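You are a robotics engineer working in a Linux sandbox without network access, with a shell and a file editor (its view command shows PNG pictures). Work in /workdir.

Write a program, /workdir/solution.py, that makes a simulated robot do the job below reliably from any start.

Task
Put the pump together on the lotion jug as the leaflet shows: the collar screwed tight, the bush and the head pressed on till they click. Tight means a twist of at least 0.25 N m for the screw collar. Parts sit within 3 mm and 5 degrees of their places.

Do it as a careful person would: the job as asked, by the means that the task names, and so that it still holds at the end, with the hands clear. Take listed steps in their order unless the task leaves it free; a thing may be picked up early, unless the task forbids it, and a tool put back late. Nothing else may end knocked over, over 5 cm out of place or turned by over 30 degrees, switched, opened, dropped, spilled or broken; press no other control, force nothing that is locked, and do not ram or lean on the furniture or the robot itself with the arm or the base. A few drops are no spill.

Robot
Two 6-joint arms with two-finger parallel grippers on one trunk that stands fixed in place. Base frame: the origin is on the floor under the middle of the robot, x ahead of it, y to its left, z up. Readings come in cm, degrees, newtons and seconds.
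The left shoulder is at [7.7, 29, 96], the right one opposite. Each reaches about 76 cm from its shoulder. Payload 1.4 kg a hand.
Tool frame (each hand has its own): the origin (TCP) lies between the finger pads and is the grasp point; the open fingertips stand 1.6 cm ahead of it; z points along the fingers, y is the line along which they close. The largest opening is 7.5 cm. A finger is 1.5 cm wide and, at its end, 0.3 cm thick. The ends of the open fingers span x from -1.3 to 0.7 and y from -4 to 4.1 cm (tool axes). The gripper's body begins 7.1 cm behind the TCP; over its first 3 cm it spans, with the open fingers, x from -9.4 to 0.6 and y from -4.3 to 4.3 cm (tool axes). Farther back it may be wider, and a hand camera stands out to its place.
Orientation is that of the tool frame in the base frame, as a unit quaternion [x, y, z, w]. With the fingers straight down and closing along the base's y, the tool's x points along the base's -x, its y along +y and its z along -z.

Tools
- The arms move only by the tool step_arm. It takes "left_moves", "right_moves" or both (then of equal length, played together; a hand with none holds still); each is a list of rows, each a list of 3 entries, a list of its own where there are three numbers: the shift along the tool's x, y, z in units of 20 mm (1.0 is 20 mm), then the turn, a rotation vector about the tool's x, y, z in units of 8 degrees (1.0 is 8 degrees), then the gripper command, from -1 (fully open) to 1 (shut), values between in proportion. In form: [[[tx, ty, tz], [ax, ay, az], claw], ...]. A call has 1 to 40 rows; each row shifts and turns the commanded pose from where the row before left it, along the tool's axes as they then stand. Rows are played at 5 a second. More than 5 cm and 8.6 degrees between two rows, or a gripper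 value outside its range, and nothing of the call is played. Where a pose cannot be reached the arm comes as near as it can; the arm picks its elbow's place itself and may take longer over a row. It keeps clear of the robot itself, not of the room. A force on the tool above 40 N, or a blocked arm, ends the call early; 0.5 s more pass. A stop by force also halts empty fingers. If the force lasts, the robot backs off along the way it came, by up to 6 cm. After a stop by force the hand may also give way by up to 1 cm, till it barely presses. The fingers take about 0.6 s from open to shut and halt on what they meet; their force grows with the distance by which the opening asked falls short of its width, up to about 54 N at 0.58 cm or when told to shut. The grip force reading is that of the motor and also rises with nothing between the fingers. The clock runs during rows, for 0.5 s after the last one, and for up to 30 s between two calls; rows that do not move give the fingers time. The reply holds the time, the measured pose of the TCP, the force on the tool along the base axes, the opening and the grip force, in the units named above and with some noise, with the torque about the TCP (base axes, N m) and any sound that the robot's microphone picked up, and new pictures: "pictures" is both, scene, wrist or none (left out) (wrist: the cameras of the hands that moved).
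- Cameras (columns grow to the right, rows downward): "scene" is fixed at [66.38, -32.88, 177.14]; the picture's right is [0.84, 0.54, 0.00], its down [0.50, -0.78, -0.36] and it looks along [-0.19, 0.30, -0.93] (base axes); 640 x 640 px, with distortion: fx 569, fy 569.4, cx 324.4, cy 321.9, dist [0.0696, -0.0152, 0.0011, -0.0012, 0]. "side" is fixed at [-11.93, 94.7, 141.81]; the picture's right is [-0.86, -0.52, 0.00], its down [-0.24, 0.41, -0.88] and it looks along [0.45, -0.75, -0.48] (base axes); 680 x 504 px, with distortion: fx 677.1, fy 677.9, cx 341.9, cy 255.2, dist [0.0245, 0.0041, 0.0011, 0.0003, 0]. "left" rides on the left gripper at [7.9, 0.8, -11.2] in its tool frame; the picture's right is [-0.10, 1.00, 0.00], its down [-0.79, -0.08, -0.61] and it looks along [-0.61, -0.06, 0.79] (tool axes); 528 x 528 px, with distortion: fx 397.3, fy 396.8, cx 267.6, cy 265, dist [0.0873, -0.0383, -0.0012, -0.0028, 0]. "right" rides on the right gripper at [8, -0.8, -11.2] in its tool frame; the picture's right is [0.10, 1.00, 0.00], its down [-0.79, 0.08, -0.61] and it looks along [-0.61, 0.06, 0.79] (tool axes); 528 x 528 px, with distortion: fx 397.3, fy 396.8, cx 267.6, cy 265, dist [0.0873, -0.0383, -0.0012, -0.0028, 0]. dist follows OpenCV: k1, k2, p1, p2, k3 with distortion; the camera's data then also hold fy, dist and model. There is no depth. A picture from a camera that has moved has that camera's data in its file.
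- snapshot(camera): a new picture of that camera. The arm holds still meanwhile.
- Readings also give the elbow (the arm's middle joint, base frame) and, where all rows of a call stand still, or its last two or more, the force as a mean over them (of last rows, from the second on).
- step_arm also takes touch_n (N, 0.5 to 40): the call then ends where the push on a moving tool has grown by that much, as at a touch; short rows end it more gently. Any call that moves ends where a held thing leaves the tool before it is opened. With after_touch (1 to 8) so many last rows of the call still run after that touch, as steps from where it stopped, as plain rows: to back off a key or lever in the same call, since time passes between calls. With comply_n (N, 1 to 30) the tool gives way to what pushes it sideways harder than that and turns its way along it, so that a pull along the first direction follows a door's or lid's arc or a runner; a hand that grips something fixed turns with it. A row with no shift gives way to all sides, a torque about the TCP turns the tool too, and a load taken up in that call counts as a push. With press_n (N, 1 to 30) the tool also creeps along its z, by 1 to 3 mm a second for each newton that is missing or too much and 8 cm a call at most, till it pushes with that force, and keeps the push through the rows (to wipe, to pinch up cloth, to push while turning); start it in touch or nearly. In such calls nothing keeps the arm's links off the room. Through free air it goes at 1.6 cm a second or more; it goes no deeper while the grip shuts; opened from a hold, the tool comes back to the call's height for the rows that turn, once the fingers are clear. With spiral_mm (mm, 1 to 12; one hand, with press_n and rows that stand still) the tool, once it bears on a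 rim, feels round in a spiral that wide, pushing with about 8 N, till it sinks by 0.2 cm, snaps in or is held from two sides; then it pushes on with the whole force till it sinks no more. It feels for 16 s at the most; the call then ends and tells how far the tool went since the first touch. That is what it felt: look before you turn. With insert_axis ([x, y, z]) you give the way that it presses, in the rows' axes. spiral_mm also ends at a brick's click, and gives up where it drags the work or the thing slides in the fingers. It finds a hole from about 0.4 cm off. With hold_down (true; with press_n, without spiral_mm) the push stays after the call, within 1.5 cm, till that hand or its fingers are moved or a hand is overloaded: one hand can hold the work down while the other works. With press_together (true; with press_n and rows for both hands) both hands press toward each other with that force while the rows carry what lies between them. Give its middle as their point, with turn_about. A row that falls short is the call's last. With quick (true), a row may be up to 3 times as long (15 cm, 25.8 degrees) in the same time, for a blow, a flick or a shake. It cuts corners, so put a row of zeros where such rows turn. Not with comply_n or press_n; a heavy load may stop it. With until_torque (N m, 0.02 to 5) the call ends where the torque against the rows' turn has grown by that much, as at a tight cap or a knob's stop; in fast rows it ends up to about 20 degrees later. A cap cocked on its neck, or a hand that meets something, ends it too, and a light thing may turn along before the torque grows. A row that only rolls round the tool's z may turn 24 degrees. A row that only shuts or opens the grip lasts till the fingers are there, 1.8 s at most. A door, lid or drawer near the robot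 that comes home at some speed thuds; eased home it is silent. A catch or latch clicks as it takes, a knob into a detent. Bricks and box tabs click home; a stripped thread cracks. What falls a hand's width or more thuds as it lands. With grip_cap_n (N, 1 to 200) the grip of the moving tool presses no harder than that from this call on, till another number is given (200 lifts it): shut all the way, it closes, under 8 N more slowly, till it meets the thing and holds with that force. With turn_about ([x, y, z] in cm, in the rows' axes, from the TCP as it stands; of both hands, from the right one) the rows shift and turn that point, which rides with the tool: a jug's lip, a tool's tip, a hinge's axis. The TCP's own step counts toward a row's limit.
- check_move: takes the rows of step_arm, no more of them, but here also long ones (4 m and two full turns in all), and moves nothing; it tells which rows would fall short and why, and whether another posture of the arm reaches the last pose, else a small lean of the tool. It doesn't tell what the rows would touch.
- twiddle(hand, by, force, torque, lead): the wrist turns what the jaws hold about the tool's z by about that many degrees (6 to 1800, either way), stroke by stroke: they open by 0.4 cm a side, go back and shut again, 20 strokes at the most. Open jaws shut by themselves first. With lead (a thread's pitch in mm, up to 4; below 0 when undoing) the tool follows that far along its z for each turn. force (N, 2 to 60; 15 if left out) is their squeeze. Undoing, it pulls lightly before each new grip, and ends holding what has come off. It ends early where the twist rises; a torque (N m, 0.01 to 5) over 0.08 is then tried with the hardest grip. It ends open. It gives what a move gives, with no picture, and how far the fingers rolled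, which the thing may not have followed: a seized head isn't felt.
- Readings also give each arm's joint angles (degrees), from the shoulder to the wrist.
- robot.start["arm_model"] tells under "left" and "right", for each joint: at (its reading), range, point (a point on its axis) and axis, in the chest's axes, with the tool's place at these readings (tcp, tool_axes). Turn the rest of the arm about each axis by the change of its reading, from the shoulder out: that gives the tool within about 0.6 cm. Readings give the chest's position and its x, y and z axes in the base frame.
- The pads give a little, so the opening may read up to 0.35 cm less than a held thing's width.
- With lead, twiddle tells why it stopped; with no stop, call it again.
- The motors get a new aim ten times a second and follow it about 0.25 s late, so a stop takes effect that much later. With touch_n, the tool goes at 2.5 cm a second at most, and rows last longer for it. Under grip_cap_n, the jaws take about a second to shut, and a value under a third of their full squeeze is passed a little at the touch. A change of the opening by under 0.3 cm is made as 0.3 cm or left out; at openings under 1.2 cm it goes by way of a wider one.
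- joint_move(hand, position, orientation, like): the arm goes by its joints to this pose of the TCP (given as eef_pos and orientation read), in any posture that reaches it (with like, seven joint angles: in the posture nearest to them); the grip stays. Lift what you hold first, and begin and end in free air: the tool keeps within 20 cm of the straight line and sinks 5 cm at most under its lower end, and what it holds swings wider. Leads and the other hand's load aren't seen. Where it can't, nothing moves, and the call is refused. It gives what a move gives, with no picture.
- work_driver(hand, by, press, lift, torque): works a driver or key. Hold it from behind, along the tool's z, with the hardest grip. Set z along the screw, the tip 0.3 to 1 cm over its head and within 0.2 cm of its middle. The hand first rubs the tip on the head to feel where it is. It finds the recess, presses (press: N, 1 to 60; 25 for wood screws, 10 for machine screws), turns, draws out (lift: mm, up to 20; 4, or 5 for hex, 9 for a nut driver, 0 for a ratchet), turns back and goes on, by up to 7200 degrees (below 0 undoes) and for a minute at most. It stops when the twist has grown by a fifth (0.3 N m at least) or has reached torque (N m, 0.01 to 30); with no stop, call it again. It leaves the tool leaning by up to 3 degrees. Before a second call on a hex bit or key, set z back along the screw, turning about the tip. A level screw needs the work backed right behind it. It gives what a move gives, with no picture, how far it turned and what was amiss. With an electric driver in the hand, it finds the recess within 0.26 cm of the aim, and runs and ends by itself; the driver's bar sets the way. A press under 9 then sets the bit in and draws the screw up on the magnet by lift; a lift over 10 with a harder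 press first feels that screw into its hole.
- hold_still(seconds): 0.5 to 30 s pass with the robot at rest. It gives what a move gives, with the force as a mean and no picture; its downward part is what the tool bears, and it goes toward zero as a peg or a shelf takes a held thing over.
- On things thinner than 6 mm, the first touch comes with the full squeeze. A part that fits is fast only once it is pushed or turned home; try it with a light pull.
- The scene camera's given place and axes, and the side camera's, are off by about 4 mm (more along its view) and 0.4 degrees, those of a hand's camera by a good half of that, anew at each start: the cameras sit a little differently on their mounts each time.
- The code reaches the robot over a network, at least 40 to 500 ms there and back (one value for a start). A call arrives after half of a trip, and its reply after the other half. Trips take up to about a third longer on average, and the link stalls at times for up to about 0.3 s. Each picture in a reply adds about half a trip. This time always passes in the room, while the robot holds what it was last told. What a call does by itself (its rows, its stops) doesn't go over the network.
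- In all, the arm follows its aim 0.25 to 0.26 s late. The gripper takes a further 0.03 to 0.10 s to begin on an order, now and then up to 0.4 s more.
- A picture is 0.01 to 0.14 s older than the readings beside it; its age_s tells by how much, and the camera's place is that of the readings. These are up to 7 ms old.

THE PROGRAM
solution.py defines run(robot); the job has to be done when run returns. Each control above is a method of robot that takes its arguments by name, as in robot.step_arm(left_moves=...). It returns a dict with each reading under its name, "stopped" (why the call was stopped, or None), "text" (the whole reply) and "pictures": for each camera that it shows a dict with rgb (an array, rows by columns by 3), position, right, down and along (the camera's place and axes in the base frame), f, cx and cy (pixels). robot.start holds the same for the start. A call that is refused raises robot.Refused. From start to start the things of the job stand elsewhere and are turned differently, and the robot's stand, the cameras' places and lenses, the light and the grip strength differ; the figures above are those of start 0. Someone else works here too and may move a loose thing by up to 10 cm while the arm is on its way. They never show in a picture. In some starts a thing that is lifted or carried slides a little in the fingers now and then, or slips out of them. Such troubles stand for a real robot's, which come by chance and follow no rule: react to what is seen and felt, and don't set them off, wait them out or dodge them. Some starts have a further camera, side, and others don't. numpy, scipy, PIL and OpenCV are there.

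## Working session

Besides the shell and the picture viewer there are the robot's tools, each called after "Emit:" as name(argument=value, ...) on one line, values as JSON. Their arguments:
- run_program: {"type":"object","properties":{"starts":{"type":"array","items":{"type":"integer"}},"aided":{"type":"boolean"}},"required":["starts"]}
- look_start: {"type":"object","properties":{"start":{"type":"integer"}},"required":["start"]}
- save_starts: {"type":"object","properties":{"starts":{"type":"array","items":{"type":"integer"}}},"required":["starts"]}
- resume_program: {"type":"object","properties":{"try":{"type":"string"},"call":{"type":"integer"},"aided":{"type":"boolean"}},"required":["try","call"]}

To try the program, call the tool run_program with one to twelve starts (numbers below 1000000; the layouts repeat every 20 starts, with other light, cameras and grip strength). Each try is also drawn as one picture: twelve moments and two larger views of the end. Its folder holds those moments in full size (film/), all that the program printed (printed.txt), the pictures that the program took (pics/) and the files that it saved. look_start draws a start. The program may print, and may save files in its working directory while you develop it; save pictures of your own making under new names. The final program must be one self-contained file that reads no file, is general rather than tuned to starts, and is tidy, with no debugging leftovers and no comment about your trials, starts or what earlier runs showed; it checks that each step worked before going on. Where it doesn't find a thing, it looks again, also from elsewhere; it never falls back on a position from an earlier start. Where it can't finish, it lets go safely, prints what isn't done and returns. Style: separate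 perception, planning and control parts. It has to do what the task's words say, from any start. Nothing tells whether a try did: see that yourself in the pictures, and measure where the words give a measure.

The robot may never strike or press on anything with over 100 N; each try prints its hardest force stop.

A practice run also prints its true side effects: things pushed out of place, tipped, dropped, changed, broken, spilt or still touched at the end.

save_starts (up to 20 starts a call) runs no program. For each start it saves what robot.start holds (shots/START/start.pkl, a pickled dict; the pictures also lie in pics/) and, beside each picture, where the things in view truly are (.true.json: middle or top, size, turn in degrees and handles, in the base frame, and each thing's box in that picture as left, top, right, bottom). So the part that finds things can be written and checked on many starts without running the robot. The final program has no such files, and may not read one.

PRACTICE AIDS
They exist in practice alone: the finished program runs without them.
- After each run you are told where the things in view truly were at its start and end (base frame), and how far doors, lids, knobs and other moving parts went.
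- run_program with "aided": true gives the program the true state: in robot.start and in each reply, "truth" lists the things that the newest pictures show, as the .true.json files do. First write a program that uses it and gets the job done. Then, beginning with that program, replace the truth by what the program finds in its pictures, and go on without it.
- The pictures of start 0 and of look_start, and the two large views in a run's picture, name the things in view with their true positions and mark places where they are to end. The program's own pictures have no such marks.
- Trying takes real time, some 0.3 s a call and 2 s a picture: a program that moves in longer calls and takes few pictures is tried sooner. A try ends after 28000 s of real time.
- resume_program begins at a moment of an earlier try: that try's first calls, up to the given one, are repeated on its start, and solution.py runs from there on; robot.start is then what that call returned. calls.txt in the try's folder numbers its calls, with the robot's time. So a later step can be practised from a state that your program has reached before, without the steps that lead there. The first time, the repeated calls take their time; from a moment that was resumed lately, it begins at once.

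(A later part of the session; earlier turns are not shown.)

```bash
cd /workdir; cat src/f_scene.py; cat src/s_looking.py
```

```text
# ======================================================================================
# Perception 3: the scene, kept up to date from readings and pictures
# ======================================================================================

FARTHEST = 48.0     # how far away a hand's camera can still make out a part


def lens(hand):
    return hand + " camera"


def tilt(pose):
    return angle_between(pose[:3, 2], UP)


def table_grid(xs, ys, spacing, height=0.0):
    axes = np.arange(*xs, spacing), np.arange(*ys, spacing), TABLE + height
    return np.stack(np.meshgrid(*axes, indexing="ij"), -1)[:, :, 0]


def shiny(name):
    return PAINTED.get(name) == "steel"


def doubts(name, shift, turn_degrees, rolled=False):
    """A covariance in a thing's own axes, without the turns that do not show. The spring's roll does show."""
    form = PARTS[name].form if name in PARTS else "keyed"
    degrees = np.broadcast_to(turn_degrees, 3) * ([form != "ball"] * 2 + [form == "keyed" or name == "spring"])
    return spread(shift, [*degrees[:2], 100 if rolled and name == "spring" else degrees[2]])


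def shown(name, covariance):
    mask = np.sign(doubts(name, 1, 1))
    return mask @ covariance @ mask


def level_doubts(name, pose, shift, turn_degrees):
    """Like doubts, for a thing that slides and turns on a level surface."""
    covariance = restated(spread((shift, shift, 0.02), (0.2, 0.2, turn_degrees)), inv(pose))
    return shown(name, covariance) + doubts(name, 0, 0, rolled=True)


class Scene:
    """Where everything is, as far as it has been seen."""

    def __init__(self, start):
        self.belief, self.openings, self.mounts, self.whites = Belief(), {}, {}, {}
        self.registered, self.lost, self.mishaps = set(), {}, []
        self.sounds, self.latched = [], set()
        self.fixed_cameras = [source for source in ("scene", "side") if source in start["pictures"]]
        chest = frame(start["chest position"], Rotation.from_matrix(np.array(start["chest axes"]).T).as_matrix())
        for hand in HANDS:
            reading = tool_pose(start, hand)
            self.belief.add_arm(hand, ArmErrors(Chain(start["arm_model"][hand], chest), reading))
            self.mounts[hand] = inv(reading) @ Picture(start["pictures"][hand]).told_pose
            self.belief.put(lens(hand), self.mounts[hand], spread(0.22, 0.25), hand)
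            self.openings[hand] = start[hand + "_grip_width"]
        for source in self.fixed_cameras:
            self.belief.put(lens(source), Picture(start["pictures"][source]).told_pose, spread((0.5, 0.5, 0.9), 0.5))
        self.arms = self.belief.arms

    def note(self, reply):
        for hand in HANDS:
            before = self.arms[hand].q
            self.arms[hand].read(tool_pose(reply, hand))
            self.belief.arm_moved(hand, np.maximum(np.abs(self.arms[hand].q - before) - 0.08 * DEG, 0))
            self.openings[hand] = reply[hand + "_grip_width"]
        for sound in filter(None, (reply.get("heard") or "").split(", ")):
            self.sounds.append(sound)
            if sound == "snap":
                self.latched.add("head" if self.off_axis("head") < 4 else "bush")
            elif sound == "pop":        # the bush has the weaker catch
                self.latched.discard("bush")

    def lose(self, name):
        self.lost[name] = self.pose(name)
        self.belief.forget(name)

    def found_as_lost(self, name):
        return name in self.lost and size((self.pose(name) - self.lost[name])[:3, 3]) < 0.5

    def last_pose(self, name):
        return self.pose(name) if self.knows(name) else self.lost.get(name)

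    def off_axis(self, name):
        """How far from the jug's axis a part is, or was last seen."""
        pose = self.last_pose(name)
        return np.inf if pose is None else size((pose - self.pose("jug"))[:2, 3])

    def jolt(self):
        """Allows for the jug and the parts on it having been touched."""
        self.belief.loosen("jug", spread((0.05, 0.05, 0), (0, 0, 0.6)))
        for name in self.assembly()[1:]:
            self.belief.loosen(name, doubts(name, 0.04, 0.6))

    def pose(self, name):
        return self.belief.pose(name)

    def knows(self, name):
        return name in self.belief.poses

    def things(self, without=()):
        return [name for name in SHAPES if self.knows(name) and name not in without]

    def held_by(self, hand):
        return next((name for name in PARTS if self.belief.parents.get(name) == hand), None)

    def assembly(self):
        return ["jug"] + [name for name in PARTS if self.belief.parents.get(name) == "jug"]

    def is_loose(self, name):
        return name in PARTS and self.knows(name) and self.belief.parents[name] is None

    def slack(self, name):
        """How far a thing may have shifted unnoticed, as a covariance in its own axes."""
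        parent = self.belief.parents[name]
        if parent in HANDS:
            held, spins = self.belief.poses[name], doubts(name, 0, (0, 0, 5), rolled=True)
            lever = carry(np.zeros(3), held[:3, 3])
            between_pads = lever @ spread((0.4, 0.05, 0.4), (1.2, 7, 1.2)) @ lever.T
            return shown(name, restated(between_pads, inv(held))) + spins
        if name == "piston" == self.assembly()[-1]:
            lever = carry(PISTON_FOOT, np.zeros(3))
            return lever @ doubts(name, 0.04, 6) @ lever.T
        if parent is None and name != "holder":
            return level_doubts(name, self.pose(name), 0.15 if name == "jug" else 0.4, 7 if name in PARTS else 1.5)
        return None

    def hand_solids(self, hand, tool=None, opening=None):
        """Fingers, palm and camera, as they are or as they would be."""
        tool, opening = (self.pose(hand), self.openings[hand]) if tool is None else (tool, opening)
        fingers = [(shape, tool @ frame([0, side * opening / 2, 0])) for shape, side in zip(FINGERS, SIDES)]
        return fingers + [(PALM, tool), (CAMERA_BODY, tool @ self.mounts[hand])]

    def arm_solids(self, hand):
        joints = self.arms[hand].chain.links(self.arms[hand].q)[1]
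        limbs = [(LIMB, frame(a, rot_between(UP, b - a))) for a, b in zip(joints[1:3], joints[2:4])]
        return self.hand_solids(hand) + limbs

    def solids(self, without=()):
        return [(SHAPES[name], self.pose(name)) for name in self.things(without)]

    def lies_level(self, name, pose):
        """Whether a part at this pose is clear of all edges and things that could prop it up."""
        points = apply(pose, SHAPES[name].corners)
        points = (points[:, None] + 0.4 * np.array([(1, 0, 0), (-1, 0, 0), (0, 1, 0), (0, -1, 0)])).reshape(-1, 3)
        floors = self.support(points)
        points[:, 2] = floors + 0.3
        return np.ptp(floors) == 0 and all(shape.distance(apply(inv(place), points)).min() > 0.1
                                           for shape, place in self.solids([name]))

    def runs_into_larger(self, name, points):
        """Whether a part with these points would lie within a larger loose part, of which it is then a detail."""
        larger = [each for each in PARTS if self.is_loose(each) and SHAPES[each].radius > 2 * SHAPES[name].radius]
        return any(SHAPES[each].distance(apply(inv(self.pose(each)), points)).min() < -0.2 for each in larger)

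    def front_edge(self):
        """The x before which no table is to be expected."""
        return min(self.pose(name)[0, 3] for name in BOARDS) - 17.0

    def support(self, points, fixtures=False):
        """The height of the table or board under each point, or of the board's fixtures too."""
        heights = np.full(np.shape(points)[:-1], TABLE)
        for name in filter(self.knows, BOARDS):
            local = apply(inv(self.pose(name)), points) * [1, 1, 0]
            for solid in SHAPES[name].solids[:None if fixtures else 1]:
                over = solid.distance(local + [0, 0, solid.centre[2]]) < 0
                heights[over] = TABLE + BOARD_THICKNESS + solid.centre[2] * 2 * (solid.centre[2] > 0)
        return heights


class View:
    """A picture together with the scene that it shows."""

    def __init__(self, scene, source, data):
        self.scene, self.belief, self.source, self.camera = scene, scene.belief, source, lens(source)
        self.picture, self.supports = Picture(data), {}
        if source in HANDS:
            scene.arms[source].read(self.picture.told_pose @ inv(scene.mounts[source]))

    @property
    def pose(self):
        return self.belief.pose(self.camera)

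    def hider(self, without=()):
        """A test for which points (in the camera's frame) lie behind something else."""
        solids = self.scene.solids(without)
        for hand in HANDS:
            solids += self.scene.hand_solids(hand)[:2] if hand == self.source else self.scene.arm_solids(hand)
        camera = self.pose
        solids = [(shape, inv(pose) @ camera) for shape, pose in solids]

        def hidden(points):
            behind = (points[:, 1] > 0.27 * points[:, 2]) & (self.source in HANDS)
            for shape, back in solids:
                if not behind.all():
                    behind[~behind] = shape.blocks(apply(back, points[~behind]), back[:3, 3])
            return behind
        return hidden

    def sees(self, points, without=()):
        """The pixels of points in the base frame, and which of them are in plain view."""
        points = apply(inv(self.pose), points)
        pixels = self.picture.project(points)
        seen = (points[..., 2] > 3) & self.picture.holds(pixels)
        if seen.any():
            seen[seen] = ~self.hider(without)(points[seen])
        return pixels, seen

    @cached_property
    def tints(self):
        """The picture's colours against white, which is told from the table and the boards."""
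        soft = cv2.GaussianBlur(self.picture.rgb.astype(np.float32), (0, 0), 1.0)
        ground = table_grid((32, 80), (-50, 50), 2.0).reshape(-1, 3)
        ground[:, 2] = self.scene.support(ground)
        pixels, seen = self.sees(ground)
        if seen.sum() > 60 or self.source not in self.scene.whites:
            colours = np.where(ground[seen, 2:] > TABLE, BOARD_COLOUR, TABLE_COLOUR)
            whites = sample(soft, pixels[seen]) / colours if seen.any() else soft.reshape(-1, 3) + 1
            self.scene.whites[self.source] = np.median(whites / whites[:, 1:2], 0) * np.percentile(whites[:, 1], 65)
        red, green, blue = cv2.split(np.log(soft / self.scene.whites[self.source].astype(np.float32) + 0.06))
        return np.dstack([red - green, blue - green, (red + green + blue) / 3])

    def likeness(self, name, pixels):
        """How well the colours at these pixels suit a thing, from 0 to 1."""
        tints = sample(self.tints, pixels)
        low, high = np.array(PAINTS[PAINTED[name]]).T
        softness = np.array([0.022, 0.022, 0.12]) * (1 + np.maximum(-0.7 - tints[..., 2:], 0) * [2.5, 2.5, 0])
        return np.exp(-0.5 * np.sum(((tints - np.clip(tints, low, high)) / softness) ** 2, -1))

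    def colour_shares(self, name, pose):
        """How much of what is seen inside a thing's outline, and just around it, has that thing's colour."""
        hidden, shares = self.hider([name]), []
        for points in silhouette(SHAPES[name], pose):
            pixels = self.picture.project(points)
            pixels = pixels[self.picture.holds(pixels) & ~hidden(points)]
            shares.append(float(self.likeness(name, pixels).mean()) if len(pixels) > 4 else 0.5)
        return shares

    def relief(self, name):
        return self.picture.wires if name == "spring" else self.picture.edges

    def fit(self, name, guess=None, covariance=None):
        if guess is None:
            guess, covariance = self.belief.between(self.camera, name)[0], self.belief.doubt(self.camera, name)
        return Fitter(self.picture, self.relief(name), SHAPES[name], guess, covariance, self.hider([name])).best()

    def take_in(self, name, fit):
        distance, pixel = np.linalg.norm(fit.pose[:3, 3]), fit.pose[2, 3] / self.picture.focal[0]
        radius = min(SHAPES[name].radius, 0.25 * distance)
        nuisance = spread(0.005 + 0.08 * abs(pixel), 0.2 * abs(pixel) / radius / DEG)
        nuisance[:3, :3] += np.outer(fit.pose[:3, 3], fit.pose[:3, 3]) * (0.2 * pixel / radius) ** 2
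        if self.source not in HANDS:
            nuisance += spread((0.35, 0.35, 2), 0.6)
        self.belief.absorb(self.camera, name, fit, nuisance)

    def bears_out(self, name, fit):
        """Whether a fit is a true sight of the thing."""
        held = self.belief.parents.get(name) in HANDS
        beyond_doubt = name not in PARTS or fit.support > (0.55 if held else 0.68) and fit.count > 100
        return (fit.support > (0.4 if shiny(name) else 0.47) and fit.surprise < 24 and fit.count >= 14
                and (beyond_doubt or self.colour_shares(name, fit.pose)[0] > 0.25))

    def measure(self, name):
        """Refines a known thing's pose. Gives True if it is there, False if not, None if one cannot tell."""
        guess, doubt = self.belief.between(self.camera, name)[0], self.belief.doubt(self.camera, name)
        if name in PARTS and (size(guess[:3, 3]) > FARTHEST or PARTS[name].sunk and name in self.scene.assembly()):
            return None
        fit, slack = self.fit(name, guess, doubt), self.scene.slack(name)
        if fit.count < 14 or fit.share_seen < 0.2:
            return None
        seen = self.bears_out(name, fit)
        onlooker = name == self.scene.held_by(other(self.source))
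        if slack is not None and not onlooker and (not seen or fit.support < 0.6):
            again = self.fit(name, guess, doubt + restated(slack, guess))
            if again.support > max(0.55, fit.support + 0.12) and self.bears_out(name, again):
                self.belief.loosen(name, slack)
                fit, seen = again, True
        self.supports[name] = fit.support * seen
        if seen:
            self.take_in(name, fit)
            return True
        gone = fit.count > 60 and fit.support < 0.35 if name in FURNITURE else self.colour_shares(name, guess)[0] < 0.2
        return False if gone and fit.share_seen > 0.5 else None

    def study(self, names):
        return {name: self.measure(name) for name in names if self.scene.knows(name)}

    def register(self):
        """Finds where the camera is while its arm's errors are unknown: most of the furniture has to agree."""
        before = self.belief.saved()
        fits = {name: self.fit(name) for name in FURNITURE}
        for first in sorted(fits, key=lambda name: -fits[name].support * min(fits[name].count, 200)):
            seen = list(self.study(dict.fromkeys([first, *FURNITURE])).values())
            if seen.count(True) >= 2 + 2 * seen.count(False):
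                return True
            self.belief.restore(before)
        return False

    def calibrate(self):
        """Finds from the empty fingers how the hand's camera sits on its mount."""
        half = self.scene.openings[self.source] / 2
        fingers = Shape([Hull(solid.corners() + [0, side * half, 0])
                         for shape, side in zip(FINGERS, SIDES) for solid in shape.solids], 0.1, 3.0)
        fingers.creased[:] = False
        guess, doubt = self.belief.between(self.camera, self.source)[0], self.belief.doubt(self.camera, self.source)
        fit = Fitter(self.picture, self.picture.edges, fingers, guess, doubt,
                     lambda points: points[:, 1] > 0.25 * points[:, 2]).best()
        if fit.support > 0.4:
            self.belief.absorb(self.camera, self.source, fit, spread(0.015, 0.08))
        return fit.support > 0.4
# ======================================================================================
# The job 1: looking
# ======================================================================================

def observe(cell, hand):
    """Brings the scene up to date from a hand's camera. Gives the view, and what it found to be there or gone."""
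    scene, view = cell.scene, cell.look(hand)
    if hand not in scene.registered and not view.register():
        raise Setback(f"the {hand} camera does not make out the workplace")
    scene.registered.add(hand)
    seen = view.study(scene.things())
    furniture = [seen[name] for name in FURNITURE]
    if False in furniture:
        jug = scene.pose("jug")
        find_workplace(cell.look("scene"))
        if size(gap(jug, scene.pose("jug"))[:3]) > 1.0:
            raise Setback("the jug has been moved")
        if furniture.count(False) > max(1, furniture.count(True)):
            scene.belief.distrust(hand)
            scene.registered.remove(hand)
            raise Setback(f"the {hand} camera has lost its bearings")
    for name, there in seen.items():
        if there is False and scene.is_loose(name) and find_part(view, name):
            seen[name] = True
    return view, seen


def look_at(cell, hand, point, distance, lean=10, swing=0):
    """Takes a hand's camera to where it sees the point, and enters the missing parts that it shows."""
    cell.park(other(hand))
    goal = plan_view(cell.scene, hand, point, distance, lean, swing)
    if goal is None:
        return None
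    cell.arms[hand].travel(goal)
    view = observe(cell, hand)[0]
    for name in PARTS:
        if not cell.scene.knows(name):
            find_part(view, name)
    return view


def overviews(cell):
    """Views of the whole table: from the fixed cameras with the arms here or there, then from the hands."""
    for spot in PARKS:
        for hand in HANDS:
            cell.park(hand, spot)
        for source in cell.scene.fixed_cameras:
            yield cell.look(source)
    for hand, side in zip(HANDS, SIDES):
        cell.arms[hand].go_to(frame([34, 16 * side, 112]) @ pointing(-20 * side * DEG, 0))
        yield cell.look(hand)
        cell.park(hand)


def survey(cell):
    """Finds the furniture, ties both hands' cameras to it, and looks over the boards."""
    scene = cell.scene
    for hand in HANDS:
        for spot in PARKS:
            cell.park(hand, spot)
            if cell.look(hand).calibrate():
                break
    if not any(find_workplace(view) for view in overviews(cell)):
        raise Setback("the jug, its holder, the leaflet and the boards were not all found")
    for hand, name in zip(HANDS, BOARDS):
        jug, middle = apply(scene.pose("jug"), [0, 0, -2]), scene.pose(name)[:3, 3]
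        for point, distance, lean in ((jug, 26, 15), (middle + [8, 0, 0], 30, 10), (middle - [7, 0, 0], 30, 0)):
            with suppress(Setback):
                look_at(cell, hand, point, distance, lean)
    for name in PARTS:
        if not scene.knows(name):
            search_table(cell, name)


def places_to_search(cell, name):
    """Where a part was last seen, where the fixed cameras show its colour, and then all the table."""
    scene = cell.scene
    if name in scene.lost:
        yield np.r_[scene.lost[name][:2, 3], TABLE + 1]
    for hand in HANDS:
        cell.park(hand)
    for source in scene.fixed_cameras:
        yield from likely_spots(cell.look(source), name)[:4]
    grid = table_grid((scene.front_edge() + 8, 82), (-56, 57), 16, 1.0).reshape(-1, 3)
    yield from sorted(grid, key=lambda point: (point[1] < 0, point[0], point[1]))


def nearer_hand(scene, point):
    return HANDS[int(point[1] < scene.pose("jug")[1, 3] * 0.5)]


def search_table(cell, name, swing=0):
    for point in places_to_search(cell, name):
        with suppress(Setback):
            look_at(cell, nearer_hand(cell.scene, point), point, 27, swing=swing)
        if cell.scene.knows(name):
            return True
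    return False


def search_jug(cell, name):
    scene = cell.scene
    for hand in HANDS:
        with suppress(Setback):
            view = look_at(cell, hand, scene.pose("jug")[:3, 3] + 2 * UP, 18, 20)
            if view and (scene.knows(name) or see_on_jug(scene, [view], name, clear_height(scene, name))):
                return True
    return False


def search(cell, name):
    """Finds a part whose place is not known. If it was last seen over the jug, it is first looked for there."""
    scene, off_axis = cell.scene, cell.scene.off_axis(name)
    if off_axis < 3 and search_jug(cell, name):
        return
    for swing in (0, 50, -50):
        if search_table(cell, name, swing) or search_jug(cell, name):
            return
        if off_axis < 1.2 and (PARTS[name].sunk or PARTS[name].form == "ball" and "thud" not in scene.sounds):
            return enter_seated(scene, name)        # let go over its seat and nowhere else now, it has gone in
    raise Impasse(f"the {name} is nowhere to be seen")


def see_on_jug(scene, views, name, highest, yaws=range(0, 360, 20)):
    """Looks for a part on the jug's axis, up to a height over its seat. One that has sunk out of sight is not found."""
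    part, seat = PARTS[name], seat_pose(scene, name)
    if part.form == "ball":
        if not part.sunk and any(shows_at(view, name, mouth(scene, name)) for view in views):
            enter_seated(scene, name)
        return scene.knows(name)
    seats = [seat @ spin(yaw * DEG) for yaw in yaws] if part.form == "keyed" else [seat]
    heights = {0.0, *np.arange(part.waits, highest + 0.5, 0.5)}
    if find_on_jug(views, name, [lifted(pose, height) for pose in seats for height in heights]) and part.sunk:
        if apply(scene.pose(name), part.shape.corners)[:, 2].max() < mouth(scene, name)[2] + 1.0:
            enter_seated(scene, name)
    return scene.knows(name)


def enter_seated(scene, name):
    scene.belief.put(name, inv(scene.pose("jug")) @ seat_pose(scene, name), doubts(name, 0.1, 2, rolled=True), "jug")


def take_stations(cell, hand, tools, point, opening=None):
    """Brings a hand to the first of the poses, and the other to where it sees the point, clear of all of them."""
    scene, arm = cell.scene, cell.arms[hand]
    cell.park(other(hand))
    arm.go_to(tools[0], opening)
    busy = np.vstack([bulk(scene, hand, q, arm.opening + 1) for q in arm.model.solve(np.array(tools))[0]])
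    goal = plan_view(scene, other(hand), point, 17, other_bulk=busy)
    if goal is not None:
        cell.arms[other(hand)].travel(goal)
```

```bash
cd /workdir; for d in runs/*; do s=${d##*start}; if [ $((s%20)) -eq 19 ] && [ -f $d/log.txt ]; then echo "== $d"; grep -n -A6 "steel ball" $d/log.txt | grep -v "^--" | cut -c1-230 | grep -v "seen\|view" | head -8; fi; done 2>&1 | tail -70; cat dev/hooks.py | head -90
```

```text
== runs/024_start19
6:[8]   found steel ball [65.54 24.52 74.7 ] tilt 0 support 0.80
7:[10]   look left holder 0.78/7/133, left board 0.67/7/320, barrel 0.73/3/320, steel ball 0.66/0/36
8-[10]   found gasket [44.07  7.3  75.75] tilt 0 support 0.84
9-[10]   found spring [49.07 12.41 77.05] tilt 0 support 0.70
10-[10]   found piston [44.02 19.5  78.3 ] tilt 0 support 0.78
11-[13]   look right left board 0.82/4/320, holder 0.95/8/112, right board 0.63/1/101, leaflet 0.98/1/88, jug 0.76/2/320
12-[13]   look right holder 0.96/2/112, left board 0.81/3/320, right board 0.63/0/101, leaflet 0.98/0/88, jug 0.76/0/320, barrel 0.84/3/320
13-[13]   found bush [ 63.68 -28.98  75.7 ] tilt 0 support 0.80
== runs/026_start19
== runs/031_start259
6:[8]   found steel ball [65.4  24.54 74.7 ] tilt 0 support 0.82
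7:[10]   look left holder 0.70/5/158, left board 0.77/6/320, leaflet? 0.93/0/15, barrel 0.72/1/320, steel ball 0.77/0/33
8-[10]   found gasket [43.95  7.33 75.75] tilt 0 support 0.82
9-[10]   found spring [48.93 12.48 77.05] tilt 0 support 0.68
10-[10]   found piston [43.85 19.55 78.3 ] tilt 0 support 0.77
11-[13]   look right left board 0.80/3/320, holder 0.96/4/89, right board 0.60/1/83, right board 0.73/2/77, leaflet 0.95/1/98, jug 0.74/2/320
12-[13]   look right holder 0.97/1/88, left board 0.79/2/320, right board 0.75/0/77, leaflet 0.95/0/98, jug 0.74/0/320, barrel 0.79/2/320
13-[13]   found bush [ 63.49 -28.87  75.7 ] tilt 0 support 0.74
== runs/034_start279
6:[8]   found steel ball [65.4  24.37 74.7 ] tilt 0 support 0.79
7:[10]   look left holder 0.65/4/180, left board 0.70/6/320, leaflet? 1.00/0/23, jug? 0.31/0/9, barrel 0.70/1/320, steel ball 0.70/1/35
8-[10]   found gasket [43.95  7.09 75.75] tilt 0 support 0.84
9-[10]   found spring [48.94 12.24 77.05] tilt 0 support 0.61
10-[10]   found piston [43.87 19.31 78.3 ] tilt 0 support 0.71
11-[13]   look right left board 0.73/4/320, holder 0.88/2/93, right board 0.62/1/89, leaflet 0.93/0/101, jug 0.72/2/320
12-[13]   look right holder 0.89/0/92, left board 0.74/1/320, right board 0.64/0/88, leaflet 0.92/0/101, jug 0.72/1/320, barrel 0.80/1/320
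13-[13]   found bush [ 63.63 -29.04  75.7 ] tilt 0 support 0.74
== runs/038_start279
== runs/039_start299
6:[8]   found steel ball [65.48 24.53 74.7 ] tilt 0 support 0.76
7:[10]   look left holder 0.80/3/178, left board 0.77/6/320, leaflet? 1.00/0/22, jug? 0.01/0/9, barrel 0.77/1/320, steel ball 0.92/1/35
8-[10]   found gasket [44.07  7.22 75.75] tilt 0 support 0.84
9-[10]   found spring [49.05 12.38 77.05] tilt 0 support 0.69
10-[10]   found piston [43.98 19.44 78.3 ] tilt 0 support 0.77
11-[13]   look right left board 0.79/3/320, holder 0.86/5/88, right board 0.57/1/85, right board 0.69/2/80, leaflet 0.92/2/103, jug 0.70/3/320
12-[13]   look right holder 0.88/1/90, left board 0.73/2/320, right board 0.69/0/80, leaflet 0.92/0/104, jug 0.70/1/320, barrel 0.78/2/320
13-[13]   found bush [ 63.7  -28.93  75.7 ] tilt 0 support 0.72
== runs/045_start339
6:[8]   found steel ball [65.24 24.5  74.7 ] tilt 0 support 0.80
7:[10]   look left holder 0.68/2/159, left board 0.69/7/320, leaflet? 1.00/0/21, jug? 0.12/0/14, barrel 0.68/2/320, steel ball 0.78/1/35
8-[10]   found gasket [43.76  7.23 75.75] tilt 0 support 0.84
9-[10]   found spring [48.83 12.31 77.04] tilt 0 support 0.64
10-[10]   found piston [43.67 19.44 78.31] tilt 0 support 0.73
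11-[13]   look right left board 0.80/5/320, holder 0.97/2/92, right board 0.64/2/86, leaflet 0.99/1/94, jug 0.79/1/320
12-[13]   look right holder 0.97/1/93, left board 0.80/2/320, right board 0.64/0/86, leaflet 0.99/0/94, jug 0.79/0/320, barrel 0.81/2/320
13-[13]   found bush [ 63.38 -28.96  75.7 ] tilt 0 support 0.78
== runs/049_start419
6:[8]   found steel ball [65.55 24.6  74.7 ] tilt 0 support 0.81
7:[10]   look left holder 0.74/2/152, left board 0.77/10/320, leaflet? 0.95/0/20, barrel 0.73/2/320, steel ball 0.75/0/36
8-[10]   found gasket [44.04  7.31 75.75] tilt 0 support 0.83
9-[10]   found spring [49.08 12.45 77.03] tilt 0 support 0.69
10-[10]   found piston [43.94 19.53 78.31] tilt 0 support 0.77
11-[13]   look right left board 0.79/3/320, holder 0.89/7/98, right board 0.64/1/87, leaflet 0.95/5/99, jug 0.73/4/320
12-[13]   look right holder 0.91/1/99, left board 0.75/4/320, right board 0.63/0/86, leaflet 0.95/1/99, jug 0.73/1/320, barrel 0.80/4/320
13-[13]   found bush [ 63.58 -28.93  75.7 ] tilt 0 support 0.72
# development hooks: logging, overlay pictures, checkpoints, truth
exec(open('/workdir/dev/truthy.py').read())
import traceback
class Dev: calls=0; pics=0; out=None; truth={}; t0=time.time(); last=None; raw=False
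def log(*a):
    if Dev.out is None: Dev.out=open('log.txt','w')
    print('[%d]'%Dev.calls,*[('%.2f'%x if isinstance(x,(float,np.floating)) else x) for x in a],file=Dev.out,flush=True)
def describe(t):
    if t.hand is None: return 'NONE'
    f=lambda T:'-' if T is None else '%.0f/%.0f'%(heading(np.cross(T[:3,1],UP))/DEG,np.arccos(-T[2,2])/DEG)
    return '%s %s %.1f %s>%s h%.1f w%.1f'%(type(t.target).__name__,t.hand[0],t.cost,f(t.take.tool),f(t.leave.tool),t.leave.height,t.hold.width)
def note_truth(r):
    t=r.get('truth')
    if t is None: return
    for x in (t['things'] if isinstance(t,dict) else t):
        n=short(x)
        if n: Dev.truth[n]=dict(x,call=Dev.calls)
class Proxy:
    def __init__(s,robot): s.r=robot;s.start=robot.start;s.Refused=robot.Refused;s.f=open('replies.txt','w');note_truth(robot.start)
    def __getattr__(s,k):
        if k.startswith('__'): raise AttributeError(k)
        fn=getattr(s.r,k)
        def call(**kw):
            r=fn(**kw);Dev.calls+=1;note_truth(r)
            if k!='snapshot':
                Dev.last=r
                print('[%d]'%Dev.calls,k,{a:(len(b) if a.endswith('moves') else b) for a,b in kw.items()},r['text'].replace('\n',' | '),file=s.f,flush=True)
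                if r.get('stopped'): log('STOPPED',r['stopped'])
                for key in r:
                    if 'sound' in key or 'hear' in key: log('SOUND',r[key])
            return r
        return call
_fit=View.fit
def _dev_fit(self,name,guess=None,covariance=None):
    f=_fit(self,name,guess,covariance)
    self.fits.append((name,f))
    return f
View.fit=_dev_fit
_init=View.__init__
def _dev_init(self,scene,source,data):
    _init(self,scene,source,data);self.fits=[];self.call=Dev.calls
View.__init__=_dev_init
_study=View.study
def _dev_study(self,names):
    self.fits=[];r=_study(self,names);dots_={};txt=[]
    for n,f in self.fits:
        if f.count<8: continue
        txt.append('%s%s %.2f/%.0f/%d'%(n,'' if r.get(n) else ('?' if r.get(n) is None else '!'),f.support,f.surprise,f.count))
        o=Outline(self.picture,SHAPES[n],f.pose,self.hider([n]));dots_[n]=(r.get(n),o.seen_at(f.pose)[0].astype('f4')) if len(o) else (None,np.zeros((0,2)))
    log('  look',self.source,', '.join(txt))
    os.makedirs('v',exist_ok=True);pickle.dump((self.source,dots_),open('v/%d.pkl'%self.call,'wb'))
    cv2.imwrite('v/%d.jpg'%self.call,self.picture.rgb[:,:,::-1],[1,95])
    return r
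View.study=_dev_study
def truth_report(cell,names):
    for n in names:
        t=Dev.truth.get(n)
        if t and cell.scene.knows(n): log('   TRUTH',n,t['centre'],'tilt',t['tilt'],'yaw',t['yaw'],'@',t['call'],'belief-true',true_point(n,cell.scene.pose(n))-t['centre'])
def checkpoint(cell,tag):
    b=cell.scene.belief
    st=dict(calls=Dev.calls,scene={k:v for k,v in cell.scene.__dict__.items() if k not in('belief','arms')},poses=b.poses,parents=b.parents,slots=b.slots,cov=b.covariance,
            arms={h:(a.values,a.reading) for h,a in b.arms.items()},ctl={h:(a.aim,a.claw,a.gripped) for h,a in cell.arms.items()},truth=Dev.truth,start=Dev.start,tag=tag)
    os.makedirs('ck',exist_ok=True);pickle.dump(st,open('ck/%d.pkl'%Dev.calls,'wb'));log('CHECKPOINT',tag,Dev.calls,'real %.0f cpu %.0f'%(time.time()-Dev.t0,time.process_time()))
def restore(robot,path):
    st=pickle.load(open(path,'rb'));Dev.start=st['start'];px=Proxy(robot);px.start=st['start'];cell=Cell(px);b=cell.scene.belief
    cell.scene.__dict__.update(st['scene']);b.poses,b.parents,b.slots,b.covariance=st['poses'],st['parents'],st['slots'],st['cov']
    for h in HANDS:
        b.arms[h].values=st['arms'][h][0];b.arms[h].read(st['arms'][h][1]);cell.arms[h].aim,cell.arms[h].claw,cell.arms[h].gripped=st['ctl'][h]
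    if 'latched' not in st['scene']: cell.scene.latched={'bush'}&set(cell.scene.assembly()) if 'pop' not in cell.scene.sounds else set()
    Dev.calls=st['calls'];Dev.truth=st['truth'];return cell
def begin(robot):
    Dev.start={k:v for k,v in robot.start.items() if k!='truth'};return Cell(Proxy(robot))
_rows=Arm.rows
def _dev_rows(self,w):
    self.dev_goal=(self.model.q.copy(),np.array(w[-1]),self.aim.copy());return _rows(self,w)
Arm.rows=_dev_rows
_play=Arm.play
def _dev_play(self,rows,**o):
    g=self.__dict__.pop('dev_goal',None);r=_play(self,rows,**o)
    if g is not None:
        c=self.model.chain;e=gap(c.pose(g[1]),c.pose(self.model.q))
        if Dev.raw: log('  move',self.hand[0],len(rows),'dq',(g[1]-g[0])/DEG,'err',(self.model.q-g[1])/DEG,'xyz',e[:3],'F',np.array(r[self.hand+'_force']))
        with open('moves.pkl','ab') as f: pickle.dump((Dev.calls,self.hand,g,self.aim.copy(),self.model.q.copy(),rows,o,r['stopped']),f)
    return r
Arm.play=_dev_play

import builtins
def dev_run(robot,ck=None,first=None,last=None):
    if ck and robot.start['time']>0:
        def far(c):
```

```bash
cd /workdir; cat src/g_finder.py; cat src/p_control.py
```

```text
# ======================================================================================
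# Perception 4: finding things whose place is not known
# ======================================================================================

def line_score(relief, pixels, normals, weights, blur):
    """How well outlines (rows of pixels) lie on the picture's lines, from 0 to 1."""
    nearness = relief.near_line(blur)
    spots = np.clip(pixels + 0.5, 0, np.array(nearness.shape[:0:-1]) - 1).astype(np.int32)
    return nearness[direction_bin(normals), spots[..., 1], spots[..., 0]] @ (weights / weights.sum() / 255)


def find_furniture(view, name, height, xs, ys):
    """Searches a range of the table for a thing that stands about square to the robot."""
    back, ranked = inv(view.pose), []
    middle = np.array([np.mean(xs), np.mean(ys), TABLE + height])
    shifts = table_grid(xs, ys, 0.7, height).reshape(-1, 3) - middle
    for yaw in np.arange(-21, 22, 3) * DEG:
        pose = back @ frame(middle) @ spin(yaw)
        outline = Outline(view.picture, SHAPES[name], pose, most=120)
        if len(outline) > 20:
            pixels = view.picture.project(apply(pose, outline.points) + (shifts @ back[:3, :3].T)[:, None])
            scores = line_score(view.picture.edges, pixels, outline.seen_at(pose)[1], outline.weights, 2)
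            ranked += [(-scores[k], *(middle + shifts[k]), yaw) for k in np.argsort(-scores)[:8]]
    found = []
    for _, *place, yaw in distinct(np.array(sorted(ranked)), [0, 1, 1, 0, 12], 1.5, 4):
        guess = back @ frame(place) @ spin(yaw)
        doubt = restated(spread((0.6, 0.6, 0.02), (0.02, 0.02, 2.5)), guess) + spread((0, 0, 0.6), 0)
        fit = view.fit(name, guess, doubt)
        if (fit.support > 0.5 and fit.share_seen > 0.3
                and (name not in PAINTED or view.colour_shares(name, fit.pose)[0] > 0.4)):
            found.append((fit, frame(place) @ spin(yaw)))
    if found:
        fit, pose = max(found, key=lambda each: each[0].support)
        view.belief.put(name, pose, spread((3, 3, 0.01), (0.01, 0.01, 5)))
        view.take_in(name, fit)
    return bool(found)


def find_workplace(view):
    """Finds the jug, then its holder, the leaflet and the boards, unless they still stand where they stood."""
    scene = view.scene

    def unknown(name):
        return not scene.knows(name) or view.measure(name) is False

    if unknown("jug") and not find_furniture(view, "jug", NECK_HEIGHT, (30, 62), (-22, 22)) and not scene.knows("jug"):
        return False
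    x, y = scene.pose("jug")[:2, 3]
    for name, height, xs, ys in (("holder", 0, (-1.5, 1.5), (-1.5, 1.5)), ("leaflet", 0, (27, 45), (-18, 18)),
                                 ("left board", BOARD_THICKNESS, (-14, 16), (16, 44)),
                                 ("right board", BOARD_THICKNESS, (-14, 16), (-44, -16))):
        if unknown(name):
            find_furniture(view, name, height, np.add(xs, x), np.add(ys, y))
    return all(map(scene.knows, FURNITURE))


def likely_spots(view, name):
    """Points just over the table where the picture has a patch of a part's colour, the most promising first."""
    cell, radius = 0.3, min(SHAPES[name].radius, 3.0)
    grid = table_grid((view.scene.front_edge(), 90), (-62, 62), cell, 1.5)
    free = view.sees(grid[::2, ::2], [name])[1].astype(np.uint8)
    free = cv2.erode(free, np.ones((2, 2))).repeat(2, 0).repeat(2, 1)[:grid.shape[0], :grid.shape[1]]
    likeness = view.likeness(name, view.picture.project(apply(inv(view.pose), grid)))
    score = (cv2.GaussianBlur(likeness * free, (0, 0), 0.55 * radius / cell)
             - 1.3 * cv2.GaussianBlur(likeness, (0, 0), 1.8 * radius / cell))
    peaks = (score > 0.03) & (score == cv2.dilate(score, np.ones((7, 7))))
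    return list(distinct(grid[peaks][np.argsort(-score[peaks])], 1, radius + 0.5, 6 if radius < 1.5 else 3))


def resting_poses(name):
    """The ways in which a part can lie on a level surface, with its middle over the origin."""
    part = PARTS[name]
    for down in part.rests:
        pose = frame(R=rot_between(down, -UP)) @ frame(-part.shape.centre)
        pose[2, 3] -= apply(pose, part.shape.corners)[:, 2].min()
        alike = part.form == "ball" or part.form == "round" and down in (UPRIGHT, UPSIDE_DOWN)
        for yaw in np.linspace(0, 2 * np.pi, 1 if alike else 12 + int(3 * part.shape.radius), endpoint=False):
            yield spin(yaw) @ pose


def guesses_at(view, name, spot):
    """Resting poses near a spot, each with how well it suits the picture's colours and lines."""
    shape, picture, back, eye = SHAPES[name], view.picture, inv(view.pose), view.pose[:3, 3]
    reach, floor = 0.5 * shape.radius + 0.2, float(view.scene.support(spot))
    shifts = np.array([(x, y, 0) for x, y in product(np.linspace(-reach, reach, 11), repeat=2)])
    moves = (shifts @ back[:3, :3].T)[:, None]
    blur = 2 if reach / 5 * picture.focal[0] / size(spot - eye) < 3 else 4
    for rest in resting_poses(name):
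        middle = eye + (spot - eye) * (floor + apply(rest, shape.centre)[2] - eye[2]) / (spot[2] - eye[2])
        pose = frame([*middle[:2], floor]) @ rest
        regions = [points[::len(points) // 50 + 1] for points in silhouette(shape, back @ pose)]
        if not all(map(len, regions)):
            continue
        inside, around = (view.likeness(name, picture.project(points + moves)).mean(1) for points in regions)
        if (inside - around).max() > 0.15 and len(outline := Outline(picture, shape, back @ pose, most=70)) > 10:
            pixels = picture.project(apply(back @ pose, outline.points) + moves)
            lines = line_score(view.relief(name), pixels, outline.seen_at(back @ pose)[1], outline.weights, blur)
            score = lines + inside - around
            yield score.max(), frame(shifts[score.argmax()]) @ pose


def ways_to_lie(view, name, pose):
    """A guessed pose moved along the line of sight onto what is under it, level or propped up, with its doubts."""
    points, sight = apply(pose, SHAPES[name].skin[:, 0]), view.pose[:3, 3] - pose[:3, 3]
    floors = np.unique(view.scene.support(points, fixtures=True))

    def resting_at(floor):
        return frame(sight / sight[2] * (floor - points[:, 2].min())) @ pose

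    for floor in floors[:3]:
        yield resting_at(floor), level_doubts(name, pose, 0.4, 8), 0.06
    if not view.scene.lies_level(name, pose) or PARTS[name].form == "keyed" and tilt(pose) > 0.01:
        yield resting_at(floors[0] + 0.3), doubts(name, 0.4, 8, rolled=True), 0.0


def as_before(scene, name, pose):
    """The clip looks the same upside down. Where it has fallen over, it is taken to have turned as little as can be."""
    before = scene.last_pose(name)
    turned = name == "clip" and before is not None and tilt(pose) > 45 * DEG and pose[:3, 2] @ before[:3, 2] < 0
    return pose @ FLIP if turned else pose


def sightings(view, name):
    """The fits of a loose part that a picture bears out, each with its worth, its guess and that guess's doubts."""
    spots = [spot for spot in likely_spots(view, name) if size(spot - view.pose[:3, 3]) < FARTHEST]
    guesses = sorted((guess for spot in spots for guess in guesses_at(view, name, spot)), key=lambda guess: -guess[0])
    for pose, slack, bonus in [way for score, pose in guesses[:6] if score > 0.8 * guesses[0][0]
                               for way in ways_to_lie(view, name, as_before(view.scene, name, pose))]:
        guess = inv(view.pose) @ pose
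        covariance = restated(slack + doubts(name, 0.15, 0.7), guess)
        fit = view.fit(name, guess, covariance)
        if fit.support < 0.35:
            continue
        fit = view.fit(name, fit.pose, covariance / 4)
        inside, around = view.colour_shares(name, fit.pose)
        strain = gap(guess, fit.pose) @ np.linalg.pinv(covariance) @ gap(guess, fit.pose)
        points = apply(view.pose @ fit.pose, SHAPES[name].skin[:, 0])
        sunk = np.mean(view.scene.support(points, fixtures=True) > points[:, 2] + 0.3)
        if (fit.support > (0.45 if shiny(name) else 0.62) and inside > max(0.3, (3.5 if shiny(name) else 1.8) * around)
                and strain < 18 and fit.count > 14 and fit.share_seen > 0.7 and fit.share_framed > 0.85
                and not view.scene.runs_into_larger(name, points)):
            yield fit.support + 0.7 * (inside - around) - 0.004 * strain - sunk + bonus, fit, pose, slack


def find_part(view, name, beat=0.0):
    """Searches a picture for a loose part, and enters it in the scene if a fit beats the support given."""
    better = [sighting for sighting in sightings(view, name) if sighting[1].support > beat]
    _, fit, pose, slack = max(better, key=lambda sighting: sighting[0], default=[None] * 4)
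    if fit is not None:
        view.belief.put(name, pose, slack + level_doubts(name, pose, 2.0, 30))
        view.take_in(name, fit)
        view.measure(name)
    return fit is not None


def find_in_hand(view, name):
    """Searches for a held part that has swivelled between the pads, and enters it as it hangs now."""
    belief, pivot, slack = view.belief, frame([0, 0, 0.8]), view.scene.slack(name)
    tool = belief.between(view.camera, view.source)[0]
    guesses = [tool @ pivot @ spin(angle * DEG, (0, 1, 0)) @ inv(pivot) @ belief.poses[name]
               for angle in range(-120, 121, 15)]
    fits = [view.fit(name, guess, restated(slack, guess)) for guess in guesses]
    fits = [fit for fit in fits if fit.count > 60 and view.bears_out(name, fit)]
    fit = max(fits, key=lambda fit: fit.support, default=None)
    if fit is None or fit.support < (0.45 if shiny(name) else 0.58):
        return False
    belief.put(name, inv(tool) @ fit.pose, slack, view.source)
    view.take_in(name, fit)
    return True


def shows_at(view, name, point):
    """Whether a small part's colour shows in a level opening of its own size."""
    disc = SHAPES[name].skin[:, 0] * [0.8, 0.8, 0]
    pixels, seen = view.sees(point + disc + 0.05 * UP, [name])
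    log("  shows", name, seen.mean(), view.likeness(name, pixels).mean())  #dev
    return seen.mean() > 0.5 and view.likeness(name, pixels[seen]).mean() > 0.12


def find_on_jug(views, name, poses):
    """Enters a part as resting on the jug, at the one of the poses that the pictures best bear out, if any."""
    belief, slack = views[0].belief, doubts(name, (0.15, 0.15, 0.25), (3, 3, 8), rolled=True)

    def worth(view, pose):
        guess = inv(view.pose) @ pose
        fit = view.fit(name, guess, restated(slack, guess))
        return min(fit.count / 80, 1) * (fit.support - 0.4 if view.bears_out(name, fit) else -0.15)

    scores = [sum(worth(view, pose) for view in views) for pose in poses]
    if max(scores) > 0.04:
        belief.put(name, inv(belief.pose("jug")) @ poses[np.argmax(scores)], slack, "jug")
        for view in views:
            view.measure(name)
    return max(scores) > 0.04
# ======================================================================================
# Control: moving an arm and working its gripper
# ======================================================================================

PARKS = ((28, 45, 100), (12, 58, 104))      # places for the left hand; the right hand's are opposite
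GENTLE, FIRMEST = 9.0, 54.0                 # N of grip. A hard grip can shoot out a part that it has caught askew.


class Setback(Exception):
    """A move or a check has failed, and the step has to be taken up afresh."""


class Impasse(Exception):
    """The job cannot go on."""


class Arm:
    """One arm. Its rows lead each joint by as much as friction holds that joint back."""

    DEAD_BAND = np.array([0.16, 0.25, 0.22, 0.45, 0.42, 0.56]) * DEG
    STIFFNESS = np.array([270, 270, 310, 12.7, 12.7, 9.0])      # N m per radian

    def __init__(self, robot, scene, hand):
        self.robot, self.scene, self.hand, self.model = robot, scene, hand, scene.arms[hand]
        self.aim, self.claw, self.gripped = self.model.q, -1.0, 0.0

    @property
    def tool(self):
        return self.scene.pose(self.hand)

    @property
    def opening(self):
        return self.scene.openings[self.hand]

    def still(self, count):
        return [[[0.0] * 3, [0.0] * 3, self.claw]] * count

    def play(self, rows, blocked=False, **options):
        for first in range(0, len(rows), 40):
            moves = {self.hand + "_moves": rows[first:first + 40]}
            try:
                reply = self.robot.step_arm(**moves, pictures="none", **options)
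            except self.robot.Refused as refusal:
                raise Setback(f"a move was refused: {refusal}") from refusal
            self.scene.note(reply)
            if "hand out of reach" in reply["text"] and not blocked:
                self.aim = self.model.q
                raise Setback("the arm has fallen short of a pose")
            if reply["stopped"]:
                break
        if reply["stopped"]:
            self.aim = self.model.q
        return reply

    def rows_to(self, aim):
        """Rows that take the aim of the joints straight to a new one."""
        chain, rows = self.model.chain, []
        whole = gap(chain.pose(self.aim), chain.pose(aim))
        count = max(size(whole[:3]) / 3.5, size(whole[3:]) / (7 * DEG))
        for following in np.linspace(self.aim, aim, int(count) + 2)[1:]:
            change, self.aim = inv(chain.pose(self.aim)) @ chain.pose(following), following
            rows.append([(change[:3, 3] / 2).tolist(), (rot_vector(change) / (8 * DEG)).tolist(), self.claw])
        return rows

    def rows(self, waypoints):
        """Rows that take the joints through the waypoints."""
        chain, q, rows = self.model.chain, self.model.q, []
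        lead = self.aim - q
        for waypoint in waypoints:
            step = np.abs(chain.jacobian(q) * (waypoint - q))
            whole = gap(chain.pose(q), chain.pose(waypoint))
            count = max(size(whole[:3]) / 2.5, size(whole[3:]) / (5 * DEG), step[3:].max() / (4 * DEG))
            for following in np.linspace(q, waypoint, int(count) + 2)[1:]:
                pull = np.minimum(1, np.abs(following - q) / (0.25 * self.DEAD_BAND))
                lead = lead + pull * (np.sign(following - q) * self.DEAD_BAND - lead)
                rows += self.rows_to(following + lead)
                q = following
        return rows

    def waypoints(self, poses):
        q, room = self.model.solve(np.array([self.tool, *poses]))
        if room[1:].min() < min(room[0], 0) - 2 * DEG:
            raise Setback("a pose is out of reach")
        return q[1:] - q[0] + self.model.q

    def line(self, goal, pace):
        """Poses along a straight line to the goal, a pace apart."""
        step = gap(self.tool, goal)
        count = int(max(size(step[:3]), 15 * size(step[3:])) / pace) + 1
        return [nudge(self.tool, step * (k + 1) / count) for k in range(count)]

    def trace(self, poses, **options):
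        """Moves through the poses, where meeting something is to be expected."""
        return self.play(self.rows(self.waypoints(poses)) + self.still(2), **options)

    def follow(self, waypoints):
        reply = self.play(self.rows(waypoints) + self.still(2))
        if reply["stopped"]:
            raise Setback(reply["stopped"])
        lead = self.aim - self.model.q - 0.3 * (waypoints[-1] - self.model.q)
        self.aim = self.model.q + np.clip(lead, -1.4 * self.DEAD_BAND, 1.4 * self.DEAD_BAND)

    def glide(self, goal, pace=0.5):
        self.follow(self.waypoints(self.line(goal, pace)))

    def back_off(self, distance=APPROACH):
        """Draws the hand back along its fingers, as far as the arm can."""
        poses = np.array([self.tool, *self.line(backed(self.tool, distance), 0.5)])
        room = self.model.solve(poses)[1]
        poses = poses[np.cumsum(room < min(room[0], 0) - DEG) == 0]
        self.follow(self.waypoints(poses))

    def lower(self, goal):
        """Goes slowly down toward the goal. Tells whether a touch has stopped it."""
        return bool(self.trace(self.line(goal, 0.2), touch_n=10)["stopped"])

    def withdraw(self):
        """Backs off until the empty fingers, open or shut, are clear of everything."""
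        room = Room(self.scene, self.hand)
        for _ in range(0 if self.scene.held_by(self.hand) else 3):
            if min(room.clearance(self.tool, width) for width in (0, self.opening)) < 1.5:
                self.back_off(3.0)

    def press_till_click(self, name, point, travel, most):
        """Goes down by the travel and presses on a point, harder each time up to a force, and then takes the push off.

        Each joint is aimed as far past its place as the push bends it, so that the push is straight down.
        """
        reply = self.trace(self.line(lifted(self.tool, -travel), 0.2))
        home, (_, points, axes) = self.aim, self.model.chain.links(self.model.q)
        give = np.sum(np.cross(point - points, -UP) * axes, 1) / 100 / self.STIFFNESS
        for force in range(6, most, 4):
            seated = name in self.scene.latched and force > 14      # a catch may take before the part is right down
            if seated or reply["stopped"] or reply[self.hand + "_force"][2] > most:
                break
            reply = self.play(self.rows_to(home + force * give) + self.still(2))
        self.play(self.rows_to(home) + self.still(2))

    def twist(self, poses):
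        """Strives for the poses from where the tool is. Gives the torque about the upright that resists."""
        torque = self.trace(poses, blocked=True)[self.hand + "_ft_torque"][2]
        log("twist", torque)  #dev
        return torque

    def relax(self):
        """Stops striving for a pose that the arm is kept from."""
        self.play(self.rows_to(self.model.q) + self.still(2), blocked=True)

    def travel(self, goal):
        """Goes to these joint angles by a free route."""
        if np.abs(goal - self.model.q).max() > 1.5 * DEG:
            self.withdraw()
            self.follow(plan_route(self.scene, self.hand, goal))

    def go_to(self, tool, opening=None):
        q, room = self.model.solve(tool)
        if room < -2 * DEG:
            raise Setback("a pose is out of reach")
        if opening is not None:
            self.withdraw()
            self.open(opening)
        self.travel(q)

    def open(self, opening=WIDEST):
        self.claw = float(np.clip(1 - 2 * opening / WIDEST, -1, 1))
        self.play(self.still(3), blocked=True)

    def shut(self, squeeze):
        self.claw = 1.0
        self.play(self.still(6), blocked=True, grip_cap_n=squeeze)
        self.gripped = self.opening

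    def grips(self, width):
        return max(width - 0.5, 0.4 * width) < self.opening < width + 0.3

    def holding(self):
        return self.claw == 1.0 and self.opening > max(self.gripped - 0.6, 0.45 * self.gripped)


class Cell:
    """The robot with its arms and cameras, and the scene as it knows it."""

    def __init__(self, robot):
        self.robot, self.scene = robot, Scene(robot.start)
        self.arms = {hand: Arm(robot, self.scene, hand) for hand in HANDS}

    def look(self, source):
        return View(self.scene, source, self.robot.snapshot(camera=source)["pictures"][source])

    def park(self, hand, spot=PARKS[0]):
        arm = self.arms[hand]
        spot = np.multiply(spot, [1, SIDES[HANDS.index(hand)], 1])
        if size(arm.tool[:3, 3] - spot) > 3:
            arm.go_to(frame(spot) @ pointing(0.45 * heading(spot - arm.model.chain.base), 10 * DEG))
```

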